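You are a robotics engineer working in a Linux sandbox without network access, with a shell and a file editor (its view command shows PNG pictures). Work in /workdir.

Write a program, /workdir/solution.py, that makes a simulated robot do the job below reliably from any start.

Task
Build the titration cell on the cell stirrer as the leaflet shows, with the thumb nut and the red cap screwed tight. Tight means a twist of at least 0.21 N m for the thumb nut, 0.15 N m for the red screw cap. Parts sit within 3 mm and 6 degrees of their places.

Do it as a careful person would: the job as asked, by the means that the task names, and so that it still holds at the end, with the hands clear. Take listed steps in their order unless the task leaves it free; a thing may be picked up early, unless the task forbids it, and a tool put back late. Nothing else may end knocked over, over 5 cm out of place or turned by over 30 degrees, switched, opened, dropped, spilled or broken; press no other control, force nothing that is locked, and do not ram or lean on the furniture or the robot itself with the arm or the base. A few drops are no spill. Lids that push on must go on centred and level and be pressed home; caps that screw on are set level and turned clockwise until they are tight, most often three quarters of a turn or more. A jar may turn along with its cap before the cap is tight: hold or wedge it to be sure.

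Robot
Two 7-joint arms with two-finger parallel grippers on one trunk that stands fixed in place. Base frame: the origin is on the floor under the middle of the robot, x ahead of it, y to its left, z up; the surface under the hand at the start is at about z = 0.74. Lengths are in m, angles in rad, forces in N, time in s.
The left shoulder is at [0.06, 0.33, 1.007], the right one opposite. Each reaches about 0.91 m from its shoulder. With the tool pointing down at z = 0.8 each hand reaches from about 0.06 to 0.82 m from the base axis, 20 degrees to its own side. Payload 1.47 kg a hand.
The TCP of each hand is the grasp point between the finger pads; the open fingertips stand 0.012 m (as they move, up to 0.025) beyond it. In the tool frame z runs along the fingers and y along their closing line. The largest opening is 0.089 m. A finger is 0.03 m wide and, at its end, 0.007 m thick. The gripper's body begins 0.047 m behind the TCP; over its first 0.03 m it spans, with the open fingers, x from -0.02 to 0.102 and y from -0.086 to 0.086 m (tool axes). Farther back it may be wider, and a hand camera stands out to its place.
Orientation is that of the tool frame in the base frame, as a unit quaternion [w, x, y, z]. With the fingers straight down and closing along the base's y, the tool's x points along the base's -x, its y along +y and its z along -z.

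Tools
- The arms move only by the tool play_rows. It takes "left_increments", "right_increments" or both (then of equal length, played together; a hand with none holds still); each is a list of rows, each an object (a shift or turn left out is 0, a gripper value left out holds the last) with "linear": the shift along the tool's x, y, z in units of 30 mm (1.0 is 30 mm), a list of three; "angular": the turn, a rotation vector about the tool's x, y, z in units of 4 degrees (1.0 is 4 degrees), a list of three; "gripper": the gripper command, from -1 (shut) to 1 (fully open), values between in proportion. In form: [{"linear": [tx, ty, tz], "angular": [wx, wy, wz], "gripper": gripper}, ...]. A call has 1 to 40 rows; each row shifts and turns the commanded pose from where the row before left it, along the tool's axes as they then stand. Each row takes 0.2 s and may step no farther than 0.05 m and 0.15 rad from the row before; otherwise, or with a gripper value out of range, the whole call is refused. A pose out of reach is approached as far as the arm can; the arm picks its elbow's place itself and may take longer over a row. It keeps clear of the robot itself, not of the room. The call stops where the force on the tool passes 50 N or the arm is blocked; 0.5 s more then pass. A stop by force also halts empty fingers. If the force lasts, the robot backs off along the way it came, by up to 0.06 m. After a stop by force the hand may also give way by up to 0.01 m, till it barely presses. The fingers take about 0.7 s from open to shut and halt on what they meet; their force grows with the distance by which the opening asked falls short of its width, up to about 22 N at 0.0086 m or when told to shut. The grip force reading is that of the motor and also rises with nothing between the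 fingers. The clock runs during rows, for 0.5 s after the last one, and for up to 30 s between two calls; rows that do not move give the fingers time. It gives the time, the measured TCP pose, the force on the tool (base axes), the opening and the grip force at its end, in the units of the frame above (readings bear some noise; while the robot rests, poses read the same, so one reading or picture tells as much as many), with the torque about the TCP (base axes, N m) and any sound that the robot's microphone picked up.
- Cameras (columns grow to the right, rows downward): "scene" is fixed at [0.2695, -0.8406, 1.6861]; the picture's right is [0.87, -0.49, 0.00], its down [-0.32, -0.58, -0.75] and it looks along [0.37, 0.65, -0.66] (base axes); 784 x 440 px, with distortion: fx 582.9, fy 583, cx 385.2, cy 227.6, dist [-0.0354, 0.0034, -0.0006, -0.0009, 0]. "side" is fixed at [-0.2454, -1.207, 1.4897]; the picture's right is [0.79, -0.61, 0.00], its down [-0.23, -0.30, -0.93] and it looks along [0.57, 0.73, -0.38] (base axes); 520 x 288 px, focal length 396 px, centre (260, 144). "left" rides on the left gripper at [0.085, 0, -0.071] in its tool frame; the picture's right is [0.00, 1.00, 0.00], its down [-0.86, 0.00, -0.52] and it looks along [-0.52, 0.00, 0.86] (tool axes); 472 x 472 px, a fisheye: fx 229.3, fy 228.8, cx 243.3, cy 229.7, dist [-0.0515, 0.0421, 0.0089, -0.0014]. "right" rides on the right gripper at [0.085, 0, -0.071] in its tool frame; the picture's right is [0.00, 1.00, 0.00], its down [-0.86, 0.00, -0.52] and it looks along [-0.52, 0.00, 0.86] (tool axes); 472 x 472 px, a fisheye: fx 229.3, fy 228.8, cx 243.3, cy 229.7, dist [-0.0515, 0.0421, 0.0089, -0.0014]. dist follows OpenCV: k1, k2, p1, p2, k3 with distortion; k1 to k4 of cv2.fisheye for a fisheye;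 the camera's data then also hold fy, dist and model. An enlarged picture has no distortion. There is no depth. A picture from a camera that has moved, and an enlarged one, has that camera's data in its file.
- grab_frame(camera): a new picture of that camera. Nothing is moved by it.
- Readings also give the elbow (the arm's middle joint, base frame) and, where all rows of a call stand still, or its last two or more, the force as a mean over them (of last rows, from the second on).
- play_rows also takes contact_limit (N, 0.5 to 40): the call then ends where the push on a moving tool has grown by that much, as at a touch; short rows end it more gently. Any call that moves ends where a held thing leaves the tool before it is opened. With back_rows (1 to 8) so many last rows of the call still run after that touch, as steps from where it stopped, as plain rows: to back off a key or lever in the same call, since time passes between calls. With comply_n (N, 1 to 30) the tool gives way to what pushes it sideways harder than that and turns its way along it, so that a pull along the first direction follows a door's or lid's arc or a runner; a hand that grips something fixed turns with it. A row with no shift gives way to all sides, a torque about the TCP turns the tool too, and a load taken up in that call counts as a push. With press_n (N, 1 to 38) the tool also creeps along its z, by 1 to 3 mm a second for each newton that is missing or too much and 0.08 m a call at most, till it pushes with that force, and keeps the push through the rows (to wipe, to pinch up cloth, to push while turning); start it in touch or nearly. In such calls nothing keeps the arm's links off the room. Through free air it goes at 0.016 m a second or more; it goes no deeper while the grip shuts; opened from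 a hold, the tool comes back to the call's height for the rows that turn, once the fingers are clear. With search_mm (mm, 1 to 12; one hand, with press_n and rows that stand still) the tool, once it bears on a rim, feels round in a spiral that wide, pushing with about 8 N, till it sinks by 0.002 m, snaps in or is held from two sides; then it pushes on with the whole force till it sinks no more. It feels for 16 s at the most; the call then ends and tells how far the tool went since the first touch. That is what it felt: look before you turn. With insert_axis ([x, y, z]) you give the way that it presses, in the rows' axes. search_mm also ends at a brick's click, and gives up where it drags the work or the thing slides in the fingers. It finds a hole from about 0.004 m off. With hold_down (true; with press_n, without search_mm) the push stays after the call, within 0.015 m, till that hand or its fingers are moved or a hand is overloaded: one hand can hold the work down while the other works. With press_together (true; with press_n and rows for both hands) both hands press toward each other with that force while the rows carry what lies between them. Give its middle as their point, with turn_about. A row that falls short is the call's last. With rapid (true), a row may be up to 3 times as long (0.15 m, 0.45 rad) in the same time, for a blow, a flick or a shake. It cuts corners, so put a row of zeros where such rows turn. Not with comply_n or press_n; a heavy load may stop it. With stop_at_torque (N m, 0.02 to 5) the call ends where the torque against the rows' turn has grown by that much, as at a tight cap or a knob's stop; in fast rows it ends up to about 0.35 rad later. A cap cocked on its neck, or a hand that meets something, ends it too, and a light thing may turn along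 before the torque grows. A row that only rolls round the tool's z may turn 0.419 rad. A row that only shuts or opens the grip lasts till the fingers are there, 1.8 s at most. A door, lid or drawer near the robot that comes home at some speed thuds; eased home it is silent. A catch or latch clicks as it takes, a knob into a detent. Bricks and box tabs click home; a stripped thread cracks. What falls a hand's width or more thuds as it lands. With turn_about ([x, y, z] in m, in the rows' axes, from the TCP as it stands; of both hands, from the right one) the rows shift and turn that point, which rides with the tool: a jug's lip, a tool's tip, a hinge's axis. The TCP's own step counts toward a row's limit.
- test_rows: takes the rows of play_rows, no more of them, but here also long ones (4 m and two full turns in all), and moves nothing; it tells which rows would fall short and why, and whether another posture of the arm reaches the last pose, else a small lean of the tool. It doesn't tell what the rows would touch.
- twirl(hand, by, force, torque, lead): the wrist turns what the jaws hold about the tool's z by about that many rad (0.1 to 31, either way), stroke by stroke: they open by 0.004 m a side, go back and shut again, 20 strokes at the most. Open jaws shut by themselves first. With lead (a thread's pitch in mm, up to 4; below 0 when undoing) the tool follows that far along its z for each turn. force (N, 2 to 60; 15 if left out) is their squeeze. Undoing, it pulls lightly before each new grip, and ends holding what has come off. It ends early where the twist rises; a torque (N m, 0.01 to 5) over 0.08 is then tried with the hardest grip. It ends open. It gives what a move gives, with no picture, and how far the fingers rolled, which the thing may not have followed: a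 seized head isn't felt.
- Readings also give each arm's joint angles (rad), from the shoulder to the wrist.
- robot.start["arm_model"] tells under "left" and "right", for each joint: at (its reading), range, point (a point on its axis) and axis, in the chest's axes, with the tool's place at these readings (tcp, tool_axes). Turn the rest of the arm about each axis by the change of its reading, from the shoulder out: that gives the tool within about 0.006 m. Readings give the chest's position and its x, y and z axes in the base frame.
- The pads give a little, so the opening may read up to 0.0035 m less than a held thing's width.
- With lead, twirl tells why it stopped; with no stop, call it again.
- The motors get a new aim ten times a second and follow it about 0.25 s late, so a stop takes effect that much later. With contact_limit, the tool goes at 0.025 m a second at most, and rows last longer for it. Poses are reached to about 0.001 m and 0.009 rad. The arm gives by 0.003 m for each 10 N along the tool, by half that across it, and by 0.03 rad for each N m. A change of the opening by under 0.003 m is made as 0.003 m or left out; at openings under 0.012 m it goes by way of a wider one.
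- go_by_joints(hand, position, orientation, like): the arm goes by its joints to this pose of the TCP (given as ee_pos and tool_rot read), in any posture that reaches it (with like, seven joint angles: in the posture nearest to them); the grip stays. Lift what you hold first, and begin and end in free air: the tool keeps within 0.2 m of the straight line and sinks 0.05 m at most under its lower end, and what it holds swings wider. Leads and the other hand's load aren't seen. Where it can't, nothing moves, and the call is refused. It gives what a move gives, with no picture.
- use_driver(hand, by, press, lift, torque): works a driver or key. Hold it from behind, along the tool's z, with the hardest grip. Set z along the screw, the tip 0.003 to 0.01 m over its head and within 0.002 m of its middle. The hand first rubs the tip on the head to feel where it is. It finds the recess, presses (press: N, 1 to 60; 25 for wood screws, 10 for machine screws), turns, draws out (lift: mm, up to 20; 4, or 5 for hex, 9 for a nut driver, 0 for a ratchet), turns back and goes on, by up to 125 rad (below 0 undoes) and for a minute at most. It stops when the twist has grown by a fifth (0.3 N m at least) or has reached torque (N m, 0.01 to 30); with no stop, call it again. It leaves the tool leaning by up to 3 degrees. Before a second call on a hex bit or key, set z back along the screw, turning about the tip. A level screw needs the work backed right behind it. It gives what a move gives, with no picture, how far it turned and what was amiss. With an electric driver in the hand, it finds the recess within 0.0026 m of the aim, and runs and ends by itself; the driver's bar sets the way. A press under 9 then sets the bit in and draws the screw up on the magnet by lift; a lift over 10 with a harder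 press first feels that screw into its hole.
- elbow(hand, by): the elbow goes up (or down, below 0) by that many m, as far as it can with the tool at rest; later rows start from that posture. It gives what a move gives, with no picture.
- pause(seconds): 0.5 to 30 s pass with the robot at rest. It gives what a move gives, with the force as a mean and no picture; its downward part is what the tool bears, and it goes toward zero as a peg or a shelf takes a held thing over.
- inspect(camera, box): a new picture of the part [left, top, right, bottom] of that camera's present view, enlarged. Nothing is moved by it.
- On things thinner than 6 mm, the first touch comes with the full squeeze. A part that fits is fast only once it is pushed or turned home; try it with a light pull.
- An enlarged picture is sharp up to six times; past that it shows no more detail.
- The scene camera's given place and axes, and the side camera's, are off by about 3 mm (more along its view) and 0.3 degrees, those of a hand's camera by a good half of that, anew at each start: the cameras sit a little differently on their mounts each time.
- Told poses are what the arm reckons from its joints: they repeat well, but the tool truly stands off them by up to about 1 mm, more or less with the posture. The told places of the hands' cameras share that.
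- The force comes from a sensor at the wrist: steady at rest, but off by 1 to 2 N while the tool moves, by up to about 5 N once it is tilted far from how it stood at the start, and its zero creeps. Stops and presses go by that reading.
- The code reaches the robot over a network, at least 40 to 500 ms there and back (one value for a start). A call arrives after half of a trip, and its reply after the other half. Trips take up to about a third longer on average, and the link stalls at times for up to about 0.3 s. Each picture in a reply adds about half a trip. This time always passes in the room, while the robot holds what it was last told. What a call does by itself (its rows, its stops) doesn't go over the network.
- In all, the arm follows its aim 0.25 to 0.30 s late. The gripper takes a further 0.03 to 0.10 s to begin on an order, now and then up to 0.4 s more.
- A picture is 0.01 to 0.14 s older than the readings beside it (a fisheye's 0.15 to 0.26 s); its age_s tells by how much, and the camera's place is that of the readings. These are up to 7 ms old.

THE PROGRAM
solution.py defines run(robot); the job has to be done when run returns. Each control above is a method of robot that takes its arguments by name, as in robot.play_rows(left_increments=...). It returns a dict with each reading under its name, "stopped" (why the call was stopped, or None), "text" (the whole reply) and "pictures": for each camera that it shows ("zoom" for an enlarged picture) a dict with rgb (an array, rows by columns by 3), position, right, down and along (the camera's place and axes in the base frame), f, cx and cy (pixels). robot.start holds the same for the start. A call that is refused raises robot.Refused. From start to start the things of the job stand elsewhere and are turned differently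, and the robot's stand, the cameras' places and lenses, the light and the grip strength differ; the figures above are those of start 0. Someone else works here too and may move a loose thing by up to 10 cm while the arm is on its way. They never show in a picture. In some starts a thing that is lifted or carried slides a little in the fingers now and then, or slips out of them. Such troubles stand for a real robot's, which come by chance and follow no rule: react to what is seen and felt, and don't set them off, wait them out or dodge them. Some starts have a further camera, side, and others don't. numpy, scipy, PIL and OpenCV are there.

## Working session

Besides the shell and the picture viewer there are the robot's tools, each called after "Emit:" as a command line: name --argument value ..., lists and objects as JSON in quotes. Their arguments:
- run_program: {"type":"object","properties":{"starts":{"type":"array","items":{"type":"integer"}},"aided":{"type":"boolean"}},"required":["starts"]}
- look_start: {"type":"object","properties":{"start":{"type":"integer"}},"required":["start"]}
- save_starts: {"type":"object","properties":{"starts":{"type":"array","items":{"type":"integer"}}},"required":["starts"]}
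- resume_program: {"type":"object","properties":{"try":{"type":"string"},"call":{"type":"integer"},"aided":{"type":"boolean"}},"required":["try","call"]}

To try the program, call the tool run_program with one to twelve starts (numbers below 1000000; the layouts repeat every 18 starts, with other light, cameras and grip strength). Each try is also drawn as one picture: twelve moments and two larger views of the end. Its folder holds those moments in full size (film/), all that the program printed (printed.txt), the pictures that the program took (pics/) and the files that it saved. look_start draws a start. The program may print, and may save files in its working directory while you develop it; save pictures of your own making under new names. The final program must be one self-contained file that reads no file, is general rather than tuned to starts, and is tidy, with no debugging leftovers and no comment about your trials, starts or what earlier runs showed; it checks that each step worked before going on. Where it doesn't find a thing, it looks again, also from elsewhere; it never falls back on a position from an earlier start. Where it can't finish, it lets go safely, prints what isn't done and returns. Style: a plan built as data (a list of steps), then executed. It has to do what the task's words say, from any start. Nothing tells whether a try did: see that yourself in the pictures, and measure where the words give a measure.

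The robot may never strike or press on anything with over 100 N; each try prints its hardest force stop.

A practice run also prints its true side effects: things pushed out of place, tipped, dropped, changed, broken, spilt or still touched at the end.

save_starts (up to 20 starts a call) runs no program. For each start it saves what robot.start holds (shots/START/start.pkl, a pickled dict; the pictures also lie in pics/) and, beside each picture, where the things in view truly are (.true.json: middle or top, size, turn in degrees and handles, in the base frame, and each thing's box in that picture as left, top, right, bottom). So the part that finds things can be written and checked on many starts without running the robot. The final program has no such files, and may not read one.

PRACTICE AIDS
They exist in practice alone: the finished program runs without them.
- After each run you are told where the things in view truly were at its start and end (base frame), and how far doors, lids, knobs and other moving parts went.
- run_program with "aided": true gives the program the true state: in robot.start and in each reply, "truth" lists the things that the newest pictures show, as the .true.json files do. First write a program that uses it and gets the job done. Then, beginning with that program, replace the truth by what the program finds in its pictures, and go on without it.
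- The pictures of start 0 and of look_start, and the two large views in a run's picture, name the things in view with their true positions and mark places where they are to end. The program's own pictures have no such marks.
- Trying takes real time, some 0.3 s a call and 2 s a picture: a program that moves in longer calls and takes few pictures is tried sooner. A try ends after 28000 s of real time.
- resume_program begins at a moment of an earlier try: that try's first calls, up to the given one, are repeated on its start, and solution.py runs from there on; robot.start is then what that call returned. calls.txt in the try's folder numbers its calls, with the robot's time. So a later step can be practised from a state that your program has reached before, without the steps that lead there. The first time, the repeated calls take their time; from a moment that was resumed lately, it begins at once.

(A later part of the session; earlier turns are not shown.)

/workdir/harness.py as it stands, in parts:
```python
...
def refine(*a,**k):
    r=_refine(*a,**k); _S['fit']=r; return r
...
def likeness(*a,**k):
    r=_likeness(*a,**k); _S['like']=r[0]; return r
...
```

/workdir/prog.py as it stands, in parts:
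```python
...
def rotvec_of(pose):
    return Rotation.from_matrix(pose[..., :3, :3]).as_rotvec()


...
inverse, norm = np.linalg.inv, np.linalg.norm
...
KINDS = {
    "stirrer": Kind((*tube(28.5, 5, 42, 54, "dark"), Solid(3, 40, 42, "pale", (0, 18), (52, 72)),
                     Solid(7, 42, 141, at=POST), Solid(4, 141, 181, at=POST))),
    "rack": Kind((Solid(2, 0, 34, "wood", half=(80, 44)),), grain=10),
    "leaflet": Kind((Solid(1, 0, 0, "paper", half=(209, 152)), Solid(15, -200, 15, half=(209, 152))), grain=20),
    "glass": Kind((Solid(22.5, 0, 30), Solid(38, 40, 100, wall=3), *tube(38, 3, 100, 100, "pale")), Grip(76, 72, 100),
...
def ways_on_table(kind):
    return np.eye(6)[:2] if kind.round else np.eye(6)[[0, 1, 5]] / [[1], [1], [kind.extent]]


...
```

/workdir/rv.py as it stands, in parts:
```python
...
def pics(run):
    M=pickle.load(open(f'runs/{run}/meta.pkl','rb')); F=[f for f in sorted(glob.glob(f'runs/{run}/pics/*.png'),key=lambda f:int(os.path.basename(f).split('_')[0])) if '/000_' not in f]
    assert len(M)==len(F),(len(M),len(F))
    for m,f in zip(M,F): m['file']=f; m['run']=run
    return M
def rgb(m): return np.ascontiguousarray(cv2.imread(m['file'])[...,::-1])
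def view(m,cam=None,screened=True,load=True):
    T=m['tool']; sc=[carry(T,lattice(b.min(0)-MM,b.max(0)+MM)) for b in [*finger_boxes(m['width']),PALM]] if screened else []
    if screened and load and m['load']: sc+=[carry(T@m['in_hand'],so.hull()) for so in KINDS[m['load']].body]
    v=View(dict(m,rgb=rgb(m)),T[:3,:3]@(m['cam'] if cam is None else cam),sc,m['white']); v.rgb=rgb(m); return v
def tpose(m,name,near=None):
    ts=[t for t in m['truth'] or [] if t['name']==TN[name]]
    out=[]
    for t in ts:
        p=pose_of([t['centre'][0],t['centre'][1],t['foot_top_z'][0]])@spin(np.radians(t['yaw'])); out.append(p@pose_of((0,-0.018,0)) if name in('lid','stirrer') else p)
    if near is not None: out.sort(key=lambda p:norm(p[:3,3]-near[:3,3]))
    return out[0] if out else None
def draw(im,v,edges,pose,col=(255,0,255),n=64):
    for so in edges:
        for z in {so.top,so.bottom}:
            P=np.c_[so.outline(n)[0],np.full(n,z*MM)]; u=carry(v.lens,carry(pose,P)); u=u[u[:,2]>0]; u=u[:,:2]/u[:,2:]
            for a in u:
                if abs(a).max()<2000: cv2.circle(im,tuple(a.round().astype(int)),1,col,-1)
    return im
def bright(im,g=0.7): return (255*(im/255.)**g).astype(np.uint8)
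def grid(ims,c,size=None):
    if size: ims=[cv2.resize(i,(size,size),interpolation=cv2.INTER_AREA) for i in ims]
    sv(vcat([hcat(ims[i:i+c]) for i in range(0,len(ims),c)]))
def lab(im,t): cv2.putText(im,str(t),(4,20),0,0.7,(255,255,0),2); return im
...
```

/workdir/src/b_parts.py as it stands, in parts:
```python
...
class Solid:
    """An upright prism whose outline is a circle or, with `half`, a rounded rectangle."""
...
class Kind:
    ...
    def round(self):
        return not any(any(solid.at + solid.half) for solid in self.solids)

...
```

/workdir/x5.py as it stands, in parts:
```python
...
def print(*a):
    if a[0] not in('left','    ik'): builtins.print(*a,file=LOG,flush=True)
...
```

```bash
cd /workdir
cat > t.py <<'E'
from rv import *
ims=[]
for r,ns in (('017_start4',{74:'lid',37:'stirrer'}),('017_start13',{78:'lid',86:'stirrer'}),('017_start2',{76:'lid',83:'stirrer',93:'lid',106:'lid'})):
    for m in pics(r):
        if m['n'] in ns:
            v=view(m); im=bright(rgb(m)); draw(im,v,KINDS[ns[m['n']]].edges,tpose(m,ns[m['n']])); ims.append(lab(im,m['n']))
grid(ims,4,400)
E
python t.py
```

```text
(no output)
```

View /workdir/v/a.png

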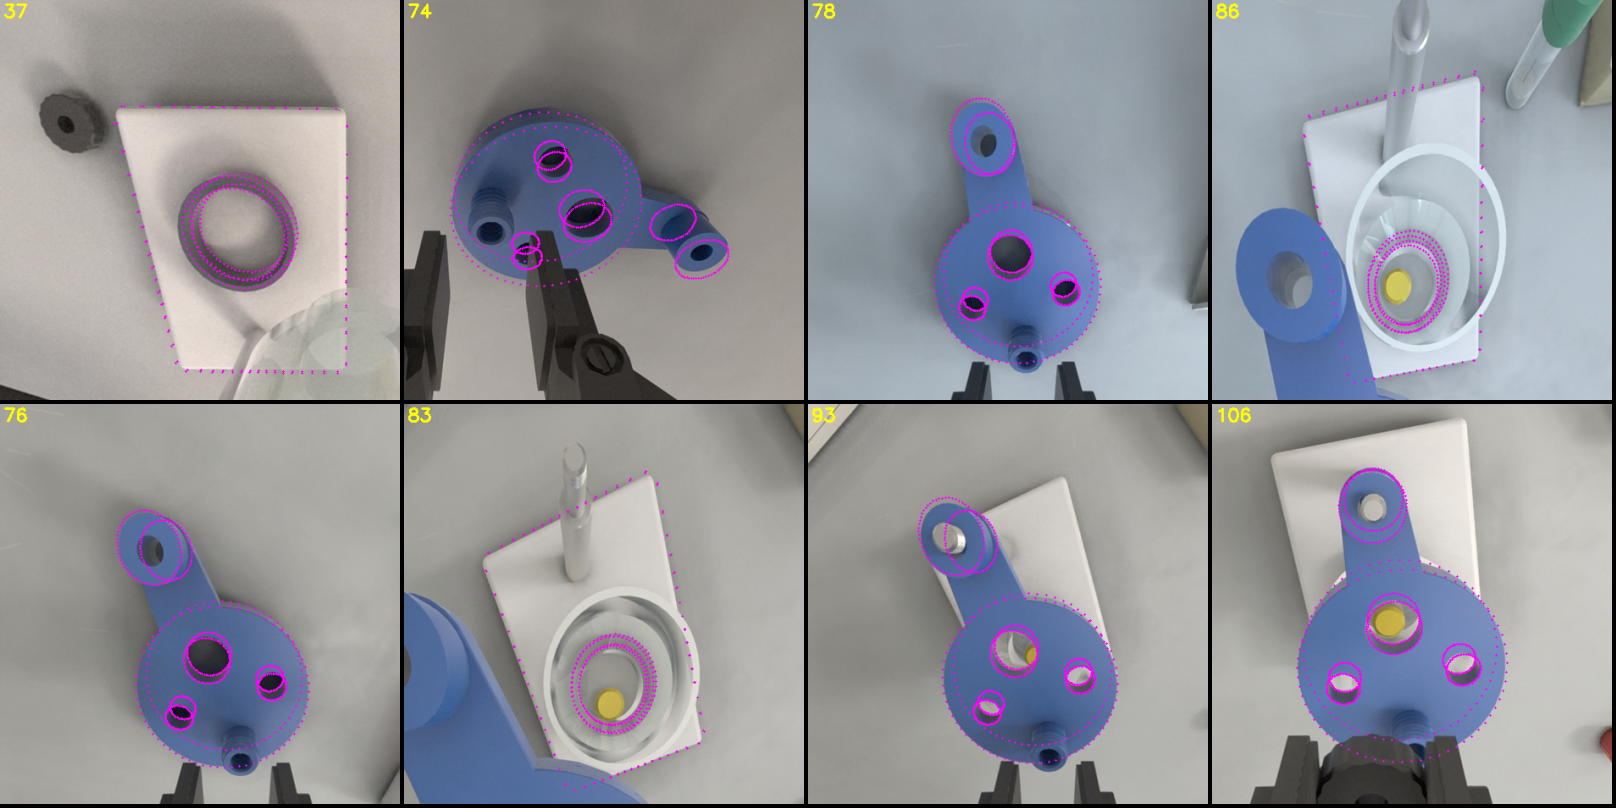

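```bash
cd /workdir; cat > t.py <<'E'
from rv import *
ims=[]
for r,ns in (('017_start4',{74:'lid'}),('017_start2',{93:'lid',120:'lid'})):
    for m in pics(r):
        if m['n'] in ns:
            im=bright(rgb(m),0.6); ims.append(cv2.resize(lab(im,m['n']),(700,700),interpolation=cv2.INTER_CUBIC))
grid(ims,3)
E
python t.py; ls runs/0{09,10,11}*/*.pkl | head -40
```

```text
runs/009_start4/lid_pre.pkl
runs/011_start4/black0_in.pkl
runs/011_start4/black0_pre.pkl
runs/011_start4/end-60.pkl
runs/011_start4/end0.pkl
runs/011_start4/end60.pkl
runs/011_start4/gas1_in.pkl
runs/011_start4/gas1_pre.pkl
runs/011_start4/generator0_in.pkl
runs/011_start4/generator0_pre.pkl
runs/011_start4/narrow0_in.pkl
runs/011_start4/narrow0_pre.pkl
runs/011_start4/narrow1_in.pkl
runs/011_start4/narrow1_pre.pkl
runs/011_start4/orange0_in.pkl
runs/011_start4/orange0_pre.pkl
runs/011_start4/rubber0_in.pkl
runs/011_start4/rubber0_pre.pkl
runs/011_start4/wide0_in.pkl
runs/011_start4/wide0_pre.pklls: cannot access 'runs/010*/*.pkl': No such file or directory
```

View /workdir/v/a.png

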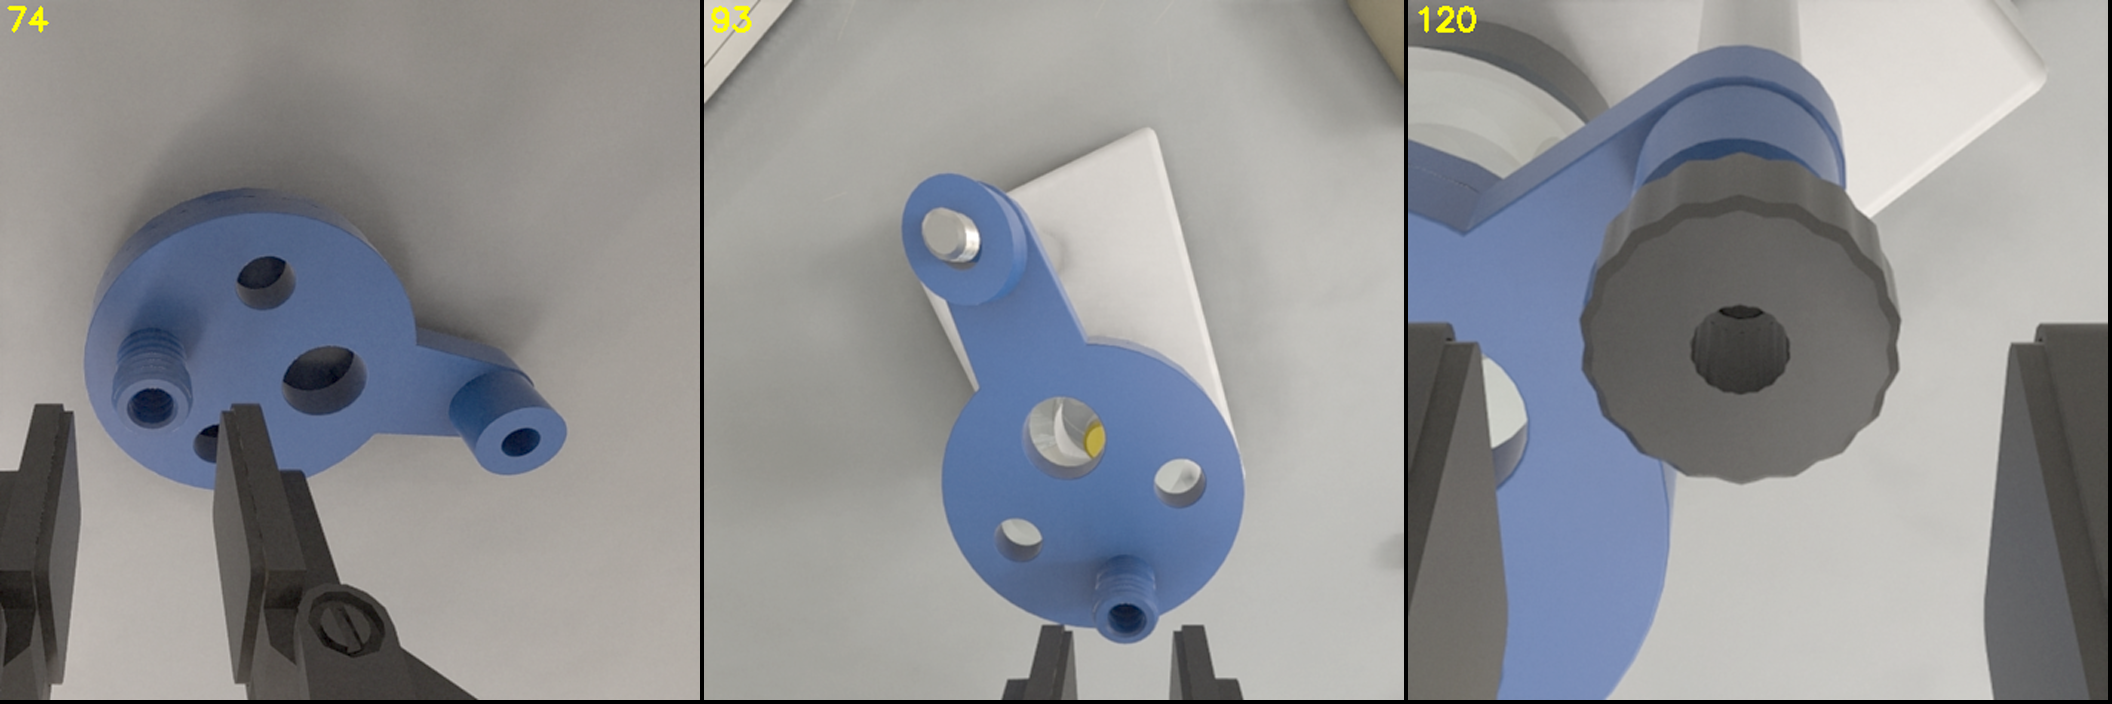

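```bash
cd /workdir; cat > fitlid.py <<'E'
from rv import *
D=[]
for r,ns in (('017_start4',(74,)),('017_start13',(78,)),('017_start2',(76,93,106))):
    for m in pics(r):
        if m['n'] in ns: D.append((view(m),tpose(m,'lid'),m))
def model(p):
    return [Solid(p['R'],p['z0'],p['z1'],'blue'),Solid(p['rb'],p['b0'],p['b1'],'blue',(0,p['yb'])),Solid(p['rw'],p['h0'],p['z1'],'blue',(0,p['yw']),hole=True),
      Solid(p['rn'],p['h0'],p['z1'],'blue',(-p['xn'],p['yn']),hole=True),Solid(p['rn'],p['h0'],p['z1'],'blue',(p['xn'],p['yn']),hole=True)]
p=dict(R=43.5,z0=0,z1=19,rb=11,b0=12,b1=35,yb=68,rw=11,h0=19,yw=20.5,rn=7.1,xn=25.5,yn=-2.3)
W=ways_on_table(KINDS['lid']); poses=[d[1] for d in D]
def sc(p,s=0.8e-3): return np.array([likeness([d[0]],model(p),q[None],s)[0] for d,q in zip(D,poses)])
for it in range(4):
    poses=[refine([d[0]],model(p),q,W,[2e-3,0.8e-3])[0] for d,q in zip(D,poses)]
    for k in p:
        vals=p[k]+np.linspace(-1.5,1.5,13)*(3 if k in('z0','b0','h0') else 1)
        p[k]=float(vals[np.argmax([sc(dict(p,**{k:v})).sum() for v in vals])])
    print({k:round(v,2) for k,v in p.items()},sc(p).round(2),sc(p,2e-3).round(2))
for d,q in zip(D,poses): print(((q-d[1])[:2,3]*1e3).round(1),np.degrees(rotvec_of(inverse(d[1])@q)[2]).round(1),[round(likeness([d[0]],[e],q[None],0.8e-3)[0],2) for e in model(p)])
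grid([draw(bright(d[0].rgb),d[0],model(p),q,n=40) for d,q in zip(D,poses)],3)
E
python fitlid.py
```

```text
{'R': 42.75, 'z0': 4.5, 'z1': 19.5, 'rb': 10.75, 'b0': 9.75, 'b1': 35.0, 'yb': 67.75, 'rw': 11.0, 'h0': 17.5, 'yw': 20.75, 'rn': 7.1, 'xn': 25.25, 'yn': -2.05} [0.4  0.44 0.51 0.67 0.61] [0.56 0.6  0.66 0.79 0.73]
{'R': 42.75, 'z0': 1.5, 'z1': 19.75, 'rb': 11.0, 'b0': 10.5, 'b1': 34.25, 'yb': 67.75, 'rw': 11.25, 'h0': 17.5, 'yw': 20.75, 'rn': 7.1, 'xn': 25.25, 'yn': -2.05} [0.44 0.46 0.52 0.67 0.62] [0.56 0.61 0.66 0.79 0.73]
{'R': 42.5, 'z0': 0.0, 'z1': 20.0, 'rb': 11.0, 'b0': 10.5, 'b1': 34.25, 'yb': 67.75, 'rw': 11.25, 'h0': 17.5, 'yw': 20.75, 'rn': 7.1, 'xn': 25.25, 'yn': -2.05} [0.45 0.47 0.52 0.67 0.61] [0.56 0.61 0.66 0.79 0.73]
{'R': 42.5, 'z0': 0.75, 'z1': 20.0, 'rb': 11.0, 'b0': 10.5, 'b1': 34.25, 'yb': 67.75, 'rw': 11.25, 'h0': 17.5, 'yw': 20.75, 'rn': 7.1, 'xn': 25.25, 'yn': -2.05} [0.45 0.47 0.52 0.67 0.61] [0.56 0.61 0.66 0.79 0.74]
[0.2 3. ] 0.0 [np.float64(0.4), np.float64(0.49), np.float64(0.5), np.float64(0.53), np.float64(0.18)]
[-0.7  0.5] -0.4 [np.float64(0.44), np.float64(0.56), np.float64(0.67), np.float64(0.38), np.float64(0.28)]
[-0.1  0. ] 0.0 [np.float64(0.42), np.float64(0.59), np.float64(0.69), np.float64(0.42), np.float64(0.49)]
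[-0.3  0.1] 0.3 [np.float64(0.58), np.float64(0.62), np.float64(0.78), np.float64(0.64), np.float64(0.73)]
[0.5 0.1] 0.0 [np.float64(0.52), np.float64(0.5), np.float64(0.74), np.float64(0.67), np.float64(0.63)]
```

View /workdir/v/a.png

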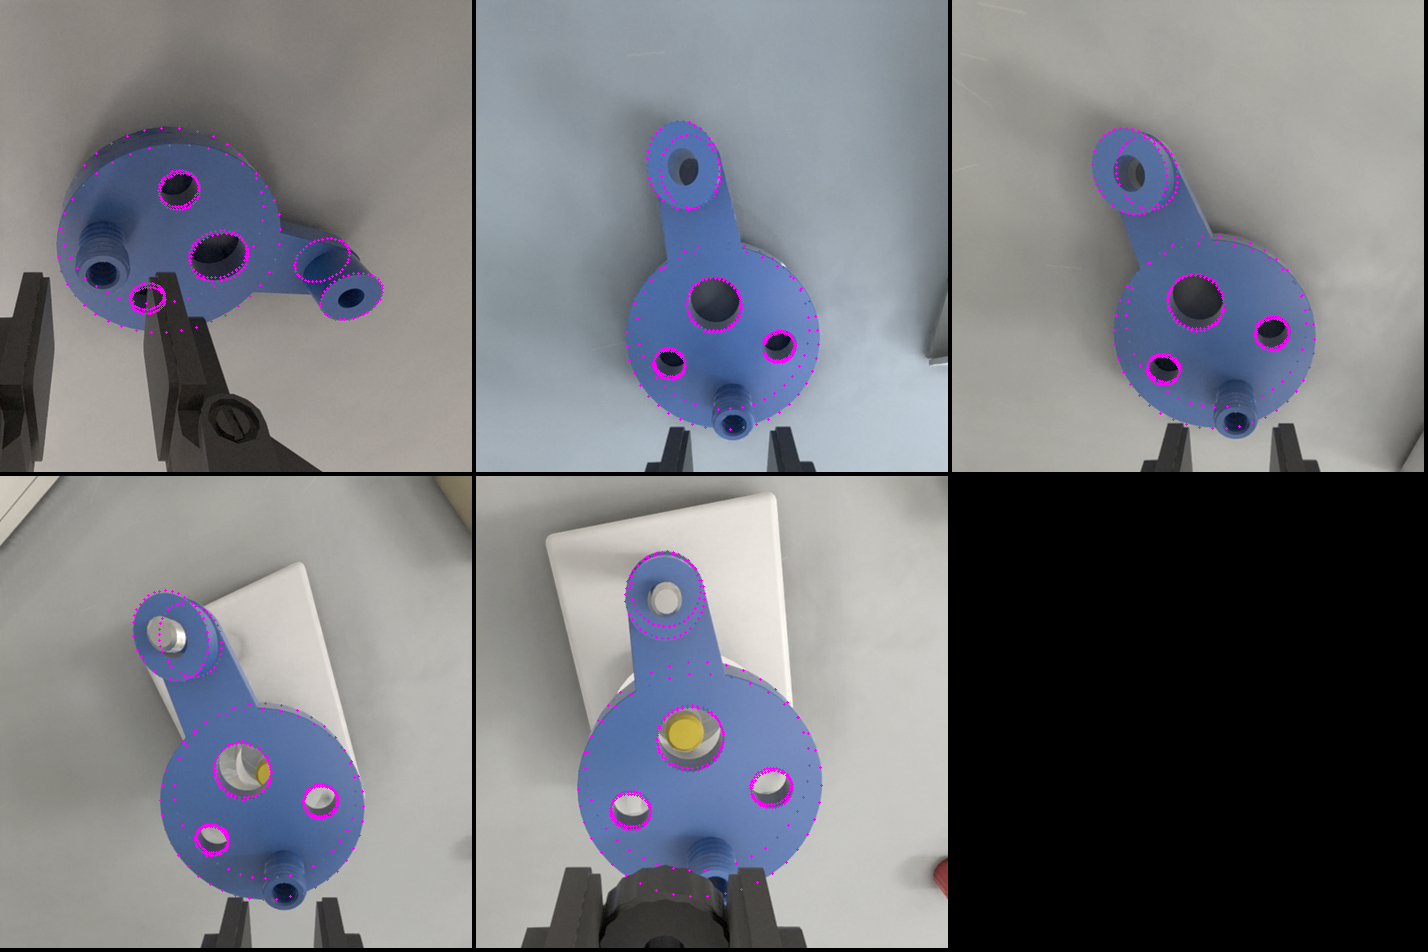

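```bash
cd /workdir; sed -n '/hold glass/,/== fit the disc/p' runs/017_start13/log.txt | cut -c1-420; sed -n '/hold lid/,/== screw/p' runs/017_start2/log.txt | grep -v go_b| cut -c1-330; grep -h "press 8" runs/013*/printed.txt | cut -c1-500 | head -5
```

```text
> 38 hold glass err [0.9, 0.3, 3.4] tilt 0
  39 t67 l go_b  p[482.9, -7.9, 903.5] d F[-0.3, -0.5, -1.1] T[0.07, -0.05, 0.0] w74.0/27 j3 -0.00  
  40 t69 l play3 {'contact_limit': 6} p[483.1, -8.0, 888.2] d[-0.0, 0.4, 0.7] F[0.2, -0.4, -1.1] T[0.06, 0.02, -0.01] w74.0/27 j3 -0.00  
  41 t71 l play7 {'contact_limit': 5.0} p[483.8, -8.7, 874.5] d[0.7, -0.3, 6.0] F[0.6, -2.0, 0.3] T[-0.05, -0.05, 0.01] w74.0/28 j3 0.00 STOP stopped in row 7 (left hand): the force on the tool changed by as much as was asked; the commanded pose now li 
  42 t88 l play8 {'press_n': 8} p[483.8, -9.4, 873.6] d[0.0, -0.7, -0.9] F[0.5, -0.8, 6.9] T[0.04, 0.05, -0.03] w74.0/27 j3 0.01  the left tool went since the first touch: [0.0, -0.0006, -0.0008]
  43 t90 l play2 {'contact_limit': 5.0} p[483.6, -8.9, 873.7] d[-0.2, 0.5, 5.2] F[2.0, -1.4, -0.2] T[-0.08, -0.14, 0.0] w74.0/27 j3 0.01 STOP stopped in row 2 (left hand): the force on the tool changed by as much as was asked; the commanded pose now li 
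  44 t91 l play1  p[483.6, -9.0, 873.7] d[0.0, -0.1, -0.5] F[3.6, -2.7, -2.4] T[-0.25, -0.29, 0.02] w74.0/28 j3 0.01  
  45 t92 l play1 {'grip': 81.0} p[483.6, -8.9, 873.6] d[0.0, 0.0, -0.6] F[0.2, -0.2, 0.2] T[0.03, 0.02, -0.01] w80.9/0 j3 0.01  
  46 t94 l play6  p[482.2, -8.7, 918.7] d[-1.4, 0.2, -0.5] F[-0.5, -0.5, -0.1] T[0.08, -0.07, -0.02] w80.9/0 j3 0.02  
  47 t95 l go_b  p[483.2, -8.2, 919.2] d F[-0.1, -0.3, 0.0] T[0.06, -0.02, -0.01] w80.9/0 j3 0.02  
  48 t97 l paus  p[483.4, -8.3, 919.2] d[-0.2, 0.6, 0.0] F[-0.2, -0.3, 0.1] T[0.05, -0.03, -0.01] w80.9/0 j3 0.02  
> 49 measure glass score 0.52/0.54 moved [0.3, -1.3] head -24 err [0.2, -0.4, 0.0] tilt 0
== fit the disc call 49
> 84 hold lid err [-1.0, 1.0, 0.4] tilt 0 yaw -1.4
  86 t120 l play3 {'contact_limit': 6} p[552.6, 34.9, 963.7] d[-0.3, -0.0, 0.2] F[-0.1, -0.3, -0.7] T[0.06, 0.03, 0.0] w16.8/28 j3 0.06  
  87 t124 l play16 {'contact_limit': 5.0} p[553.1, 34.0, 921.6] d[0.2, -0.9, 3.1] F[-0.4, -1.4, 3.4] T[0.02, 0.07, -0.13] w16.8/28 j3 0.06  
  88 t125 l play1  p[553.1, 34.0, 921.6] d[0.2, -0.9, 2.6] F[-0.3, -1.5, 3.3] T[0.04, 0.07, -0.12] w16.8/28 j3 0.06  
  89 t126 l play1 {'grip': 23.0} p[553.1, 34.0, 921.5] d[0.2, -0.9, 2.5] F[-0.3, -0.1, 0.1] T[0.02, -0.05, 0.01] w23.2/0 j3 0.06  
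  90 t128 l play6  p[552.8, 34.4, 959.7] d[-0.1, -0.5, 0.7] F[0.1, -0.1, 0.0] T[0.01, 0.01, 0.0] w23.2/0 j3 0.07  
  92 t130 l paus  p[552.9, 34.4, 959.5] d[0.0, -0.5, 0.5] F[-0.1, -0.1, 0.0] T[0.02, -0.01, 0.0] w23.2/0 j3 0.01  
> 93 measure lid score 0.43/0.71 moved [0.3, -1.1] head -36 err [-0.5, 0.1, -0.0] tilt 0 yaw 0.1
== fit the thumb nut call 93
> plan thumb nut left cost 1.1 lean 5 head -50 p[-1.4, 1.7, 28.6] -> lean 5 head 80 p[-0.4, -2.1, 28.6] cpu 1.4
  94 t133 l play1 {'grip': 38.0} p[552.9, 34.4, 959.5] d[0.0, -0.5, 0.5] F[-0.1, -0.1, 0.1] T[0.01, -0.01, 0.0] w38.0/0 j3 0.01  
  97 t137 l paus  p[547.0, -183.7, 812.5] d[0.2, -0.0, 0.4] F[-0.1, -0.2, 0.2] T[0.03, -0.01, 0.0] w38.0/0 j3 0.02  
> 98 measure thumb nut score 0.70/0.90 moved [-1.5, -1.8] head -50 err [-0.3, 0.9, 0.0] tilt 0
  99 t138 l play3 {'contact_limit': 8} p[545.3, -186.1, 787.0] d[0.0, -0.6, 0.9] F[0.0, 0.1, 0.3] T[-0.02, -0.01, 0.0] w38.0/0 j3 0.02  
  100 t140 l play6 {'contact_limit': 6.0} p[545.3, -185.7, 768.7] d[0.0, -0.2, 0.1] F[-0.1, 0.0, 0.1] T[0.0, -0.02, 0.0] w38.0/0 j3 0.02  
  101 t141 l play1 {'grip': 0.0} p[545.4, -185.8, 768.9] d[0.1, -0.3, 0.3] F[0.0, 0.2, 0.1] T[-0.02, -0.01, 0.0] w27.5/28 j3 0.02  
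  102 t143 l play3  p[544.9, -185.1, 788.2] d[-0.4, 0.4, -0.4] F[-0.4, 0.1, -0.4] T[0.0, -0.05, 0.0] w27.5/28 j3 0.03  
  105 t148 l paus  p[588.5, 34.8, 999.8] d[-0.2, 0.2, 0.2] F[-0.3, 0.0, -0.2] T[-0.01, -0.04, 0.01] w27.5/28 j3 0.01  
> 106 measure lid score 0.45/0.64 moved [1.0, 0.0] head -26 err [0.4, 0.1, -0.0] tilt 0 yaw -0.0
> 107 hold thumb nut err [0.2, -0.2, 0.9] tilt 0
  109 t151 l play3 {'contact_limit': 6} p[643.9, 8.1, 954.0] d[0.1, -0.1, 0.1] F[0.0, 0.2, 0.2] T[-0.03, 0.0, 0.0] w27.5/28 j3 0.01  
  110 t152 l play4 {'contact_limit': 5.0} p[643.6, 7.9, 946.7] d[-0.2, -0.3, 2.8] F[-2.3, 0.9, 4.3] T[0.06, 0.07, -0.02] w27.5/28 j3 0.01  
  111 t153 l play1  p[643.6, 7.9, 946.7] d[-0.2, -0.3, 2.3] F[-1.3, 0.4, 3.0] T[0.11, 0.01, -0.02] w27.5/28 j3 0.01  
  112 t154 l play1 {'grip': 33.0} p[643.7, 7.7, 944.6] d[-0.1, -0.5, 0.2] F[-0.2, 0.0, 0.0] T[-0.01, -0.04, 0.01] w32.8/0 j3 0.01  
  113 t156 l play5  p[643.7, 8.0, 979.6] d[-0.1, -0.2, 0.2] F[-0.2, 0.0, 0.1] T[0.0, -0.04, 0.0] w32.8/0 j3 0.01  
  115 t158 l paus  p[643.6, 8.0, 979.3] d[-0.2, -0.2, -0.1] F[-0.1, 0.0, 0.1] T[0.0, -0.02, 0.0] w32.8/0 j3 0.01  
> 116 measure thumb nut score 0.75/0.97 moved [0.7, -0.6] head -26 err [0.2, -0.3, -0.0] tilt 0
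== screw the thumb nut tight call 116
    press 8 p [0.3938, -0.1174, 0.9204] F [0.1, -0.3, 1.0] T [0.01, 0.05, 0.0] w 0.0189 27.8 t 363.3 the right tool went since the first touch: [-0.0034, 0.001, -0.0121]
    press 8 p [0.3939, -0.1179, 0.9199] F [0.4, 0.1, 0.4] T [0.0, 0.03, 0.0] w 0.0189 27.8 t 376.6 the right tool went since the first touch: [-0.0019, -0.0035, -0.0123]
    press 8 p [0.3935, -0.1179, 0.9199] F [0.5, -0.2, 0.0] T [0.0, 0.06, 0.02] w 0.0189 28.0 t 389.3 the right tool went since the first touch: [0.0021, -0.0017, -0.0119]
```

```bash
cd /workdir; cat > t.py <<'E'
from rv import *
for r in ('015_start4','016_start4','017_start4'):
    print(r); last={}
    for m in pics(r):
        for t in m['truth'] or []:
            k=t['name']; c=np.array(t['centre'])
            if 'narrow' not in k and k in last and norm(c-last[k][0])>0.02 and m['n']<45: print('  ',k,last[k],c,m['n'],m['side'],m['tool'][:3,3].round(2))
            last[k]=(c,m['n'])
    print([ (m['n'],m['side'][0],m['tool'][:3,3].round(2).tolist(),[t['centre'] for t in m['truth'] if 'glass' in t['name']]) for m in pics(r) if m['n']<32 and 'sight_fingers' not in m['why']][-4:])
E
python t.py; grep -h '"glass' -A3 shots/4/pics/000_scene.true.json | head -5 | cut -c1-200
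```

```text
015_start4
   glass cell body (array([0.383, 0.099, 0.79 ]), 33) [0.312 0.136 0.79 ] 38 right [0.38 0.1  0.87]
[(11, 'l', [0.4, 0.29, 1.07], [[0.383, 0.099, 0.79]]), (16, 'l', [0.56, 0.09, 1.07], [[0.383, 0.099, 0.79]]), (23, 'r', [0.64, -0.21, 1.07], [[0.383, 0.099, 0.79]]), (28, 'r', [0.4, -0.27, 1.07], [[0.383, 0.099, 0.79]])]
016_start4
{"time_s": 0.0, "things": [{"name": "cell stirrer", "centre": [0.386, -0.149, 0.831], "size": [0.11, 0.15, 0.181], "yaw": 114.0, "tilt": 0, "foot_top_z": [0.74, 0.921], "box": [287, 211, 368, 295]}, {Traceback (most recent call last):
  File "/workdir/t.py", line 4, in <module>
    for m in pics(r):
             ~~~~^^^
  File "/workdir/rv.py", line 8, in pics
    M=pickle.load(open(f'runs/{run}/meta.pkl','rb')); F=[f for f in sorted(glob.glob(f'runs/{run}/pics/*.png'),key=lambda f:int(os.path.basename(f).split('_')[0])) if '/000_' not in f]
                  ~~~~^^^^^^^^^^^^^^^^^^^^^^^^^^^^^
FileNotFoundError: [Errno 2] No such file or directory: 'runs/016_start4/meta.pkl'
```

```bash
cd /workdir; sed -i "s/'016_start4',//" t.py; python t.py | tail -2; sed -n 1,200p runs/015_start4/log.txt | sed -n '/== fit the glass/,$p' | head -8 | cut -c1-140;  sed -n '/== fit the glass/,$p' runs/017_start4/log.txt | head -7 | cut -c1-140; python - <<'E'
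import json
print([t['centre'] for t in json.load(open('shots/4/pics/000_scene.true.json'))['things'] if 'glass' in t['name']])
E
```

```text
   glass cell body (array([0.383, 0.099, 0.79 ]), 30) [ 0.4   -0.207  0.894] 37 right [ 0.4  -0.21  0.93]
[(19, 'r', [0.64, -0.21, 1.07], [[0.383, 0.099, 0.79]]), (22, 'r', [0.4, -0.27, 1.07], [[0.383, 0.099, 0.79]]), (25, 'r', [0.41, -0.04, 1.07], [[0.383, 0.099, 0.79]]), (30, 'r', [0.38, 0.1, 0.87], [[0.383, 0.099, 0.79]])]
== fit the glass call 34
> plan glass right cost 0.3 lean 0 head 50 p[0.0, 0.0, 89.0] -> lean 0 head -90 p[0.0, 0.0, 89.0] cpu 1.5
  35 t40 r play1 {'grip': 86.0} p[220.5, -329.8, 1150.0] F[0.1, -0.1, -0.1] T[0.01, 0.01, -0.02] w86.1/0 j3 0.00  
  36 t43 r go_b  p[384.3, 98.8, 871.9] F[0.1, 0.0, 0.1] T[0.0, 0.02, 0.0] w86.1/0 j3 0.03  
  37 t44 r paus  p[384.5, 98.9, 872.0] F[-0.1, 0.0, 0.1] T[0.0, 0.0, 0.0] w86.1/0 j3 0.03  
> 38 measure glass score 0.07 moved [5.1, -2.4] head 50 err [77.4, -38.7, 0.0] tilt 0
  39 t46 r go_b  p[346.2, 48.4, 1070.0] F[0.3, 0.0, -0.2] T[0.0, 0.03, 0.0] w86.1/0 j3 0.06  
  40 t47 r paus  p[346.1, 48.5, 1069.5] F[0.2, 0.0, 0.0] T[-0.01, 0.02, -0.01] w86.1/0 j3 0.06  
== fit the glass call 26
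> plan glass right cost 0.3 lean 0 head 50 p[0.0, 0.0, 89.0] -> lean 0 head -90 p[0.0, 0.0, 89.0] cpu 2.0
  27 t43 r play1 {'grip': 86.0} p[220.7, -329.8, 1149.8] d[0.7, 0.2, -0.2] F[0.2, -0.1, -0.3] T[0.02, 0.01, 0.0] w86.1/0 j3 -0.00  
  28 t46 r go_b  p[383.6, 100.7, 871.9] d F[0.3, 0.2, 0.0] T[0.0, 0.03, 0.0] w86.1/0 j3 0.01  
  29 t47 r paus  p[383.6, 100.3, 872.0] d[0.4, 0.3, -0.0] F[-0.1, -0.1, 0.0] T[0.02, -0.02, 0.0] w86.1/0 j3 0.01  
> 30 measure glass score 0.60/0.80 moved [0.4, 0.5] head 50 err [0.6, 1.6, 0.0] tilt 0
  31 t48 r play1 {'contact_limit': 8} p[383.9, 100.6, 860.7] d[0.3, 0.0, -0.3] F[0.0, 0.1, 0.0] T[-0.01, 0.0, 0.01] w86.1/0 j3 0.01  
[[0.383, 0.099, 0.79]]
```

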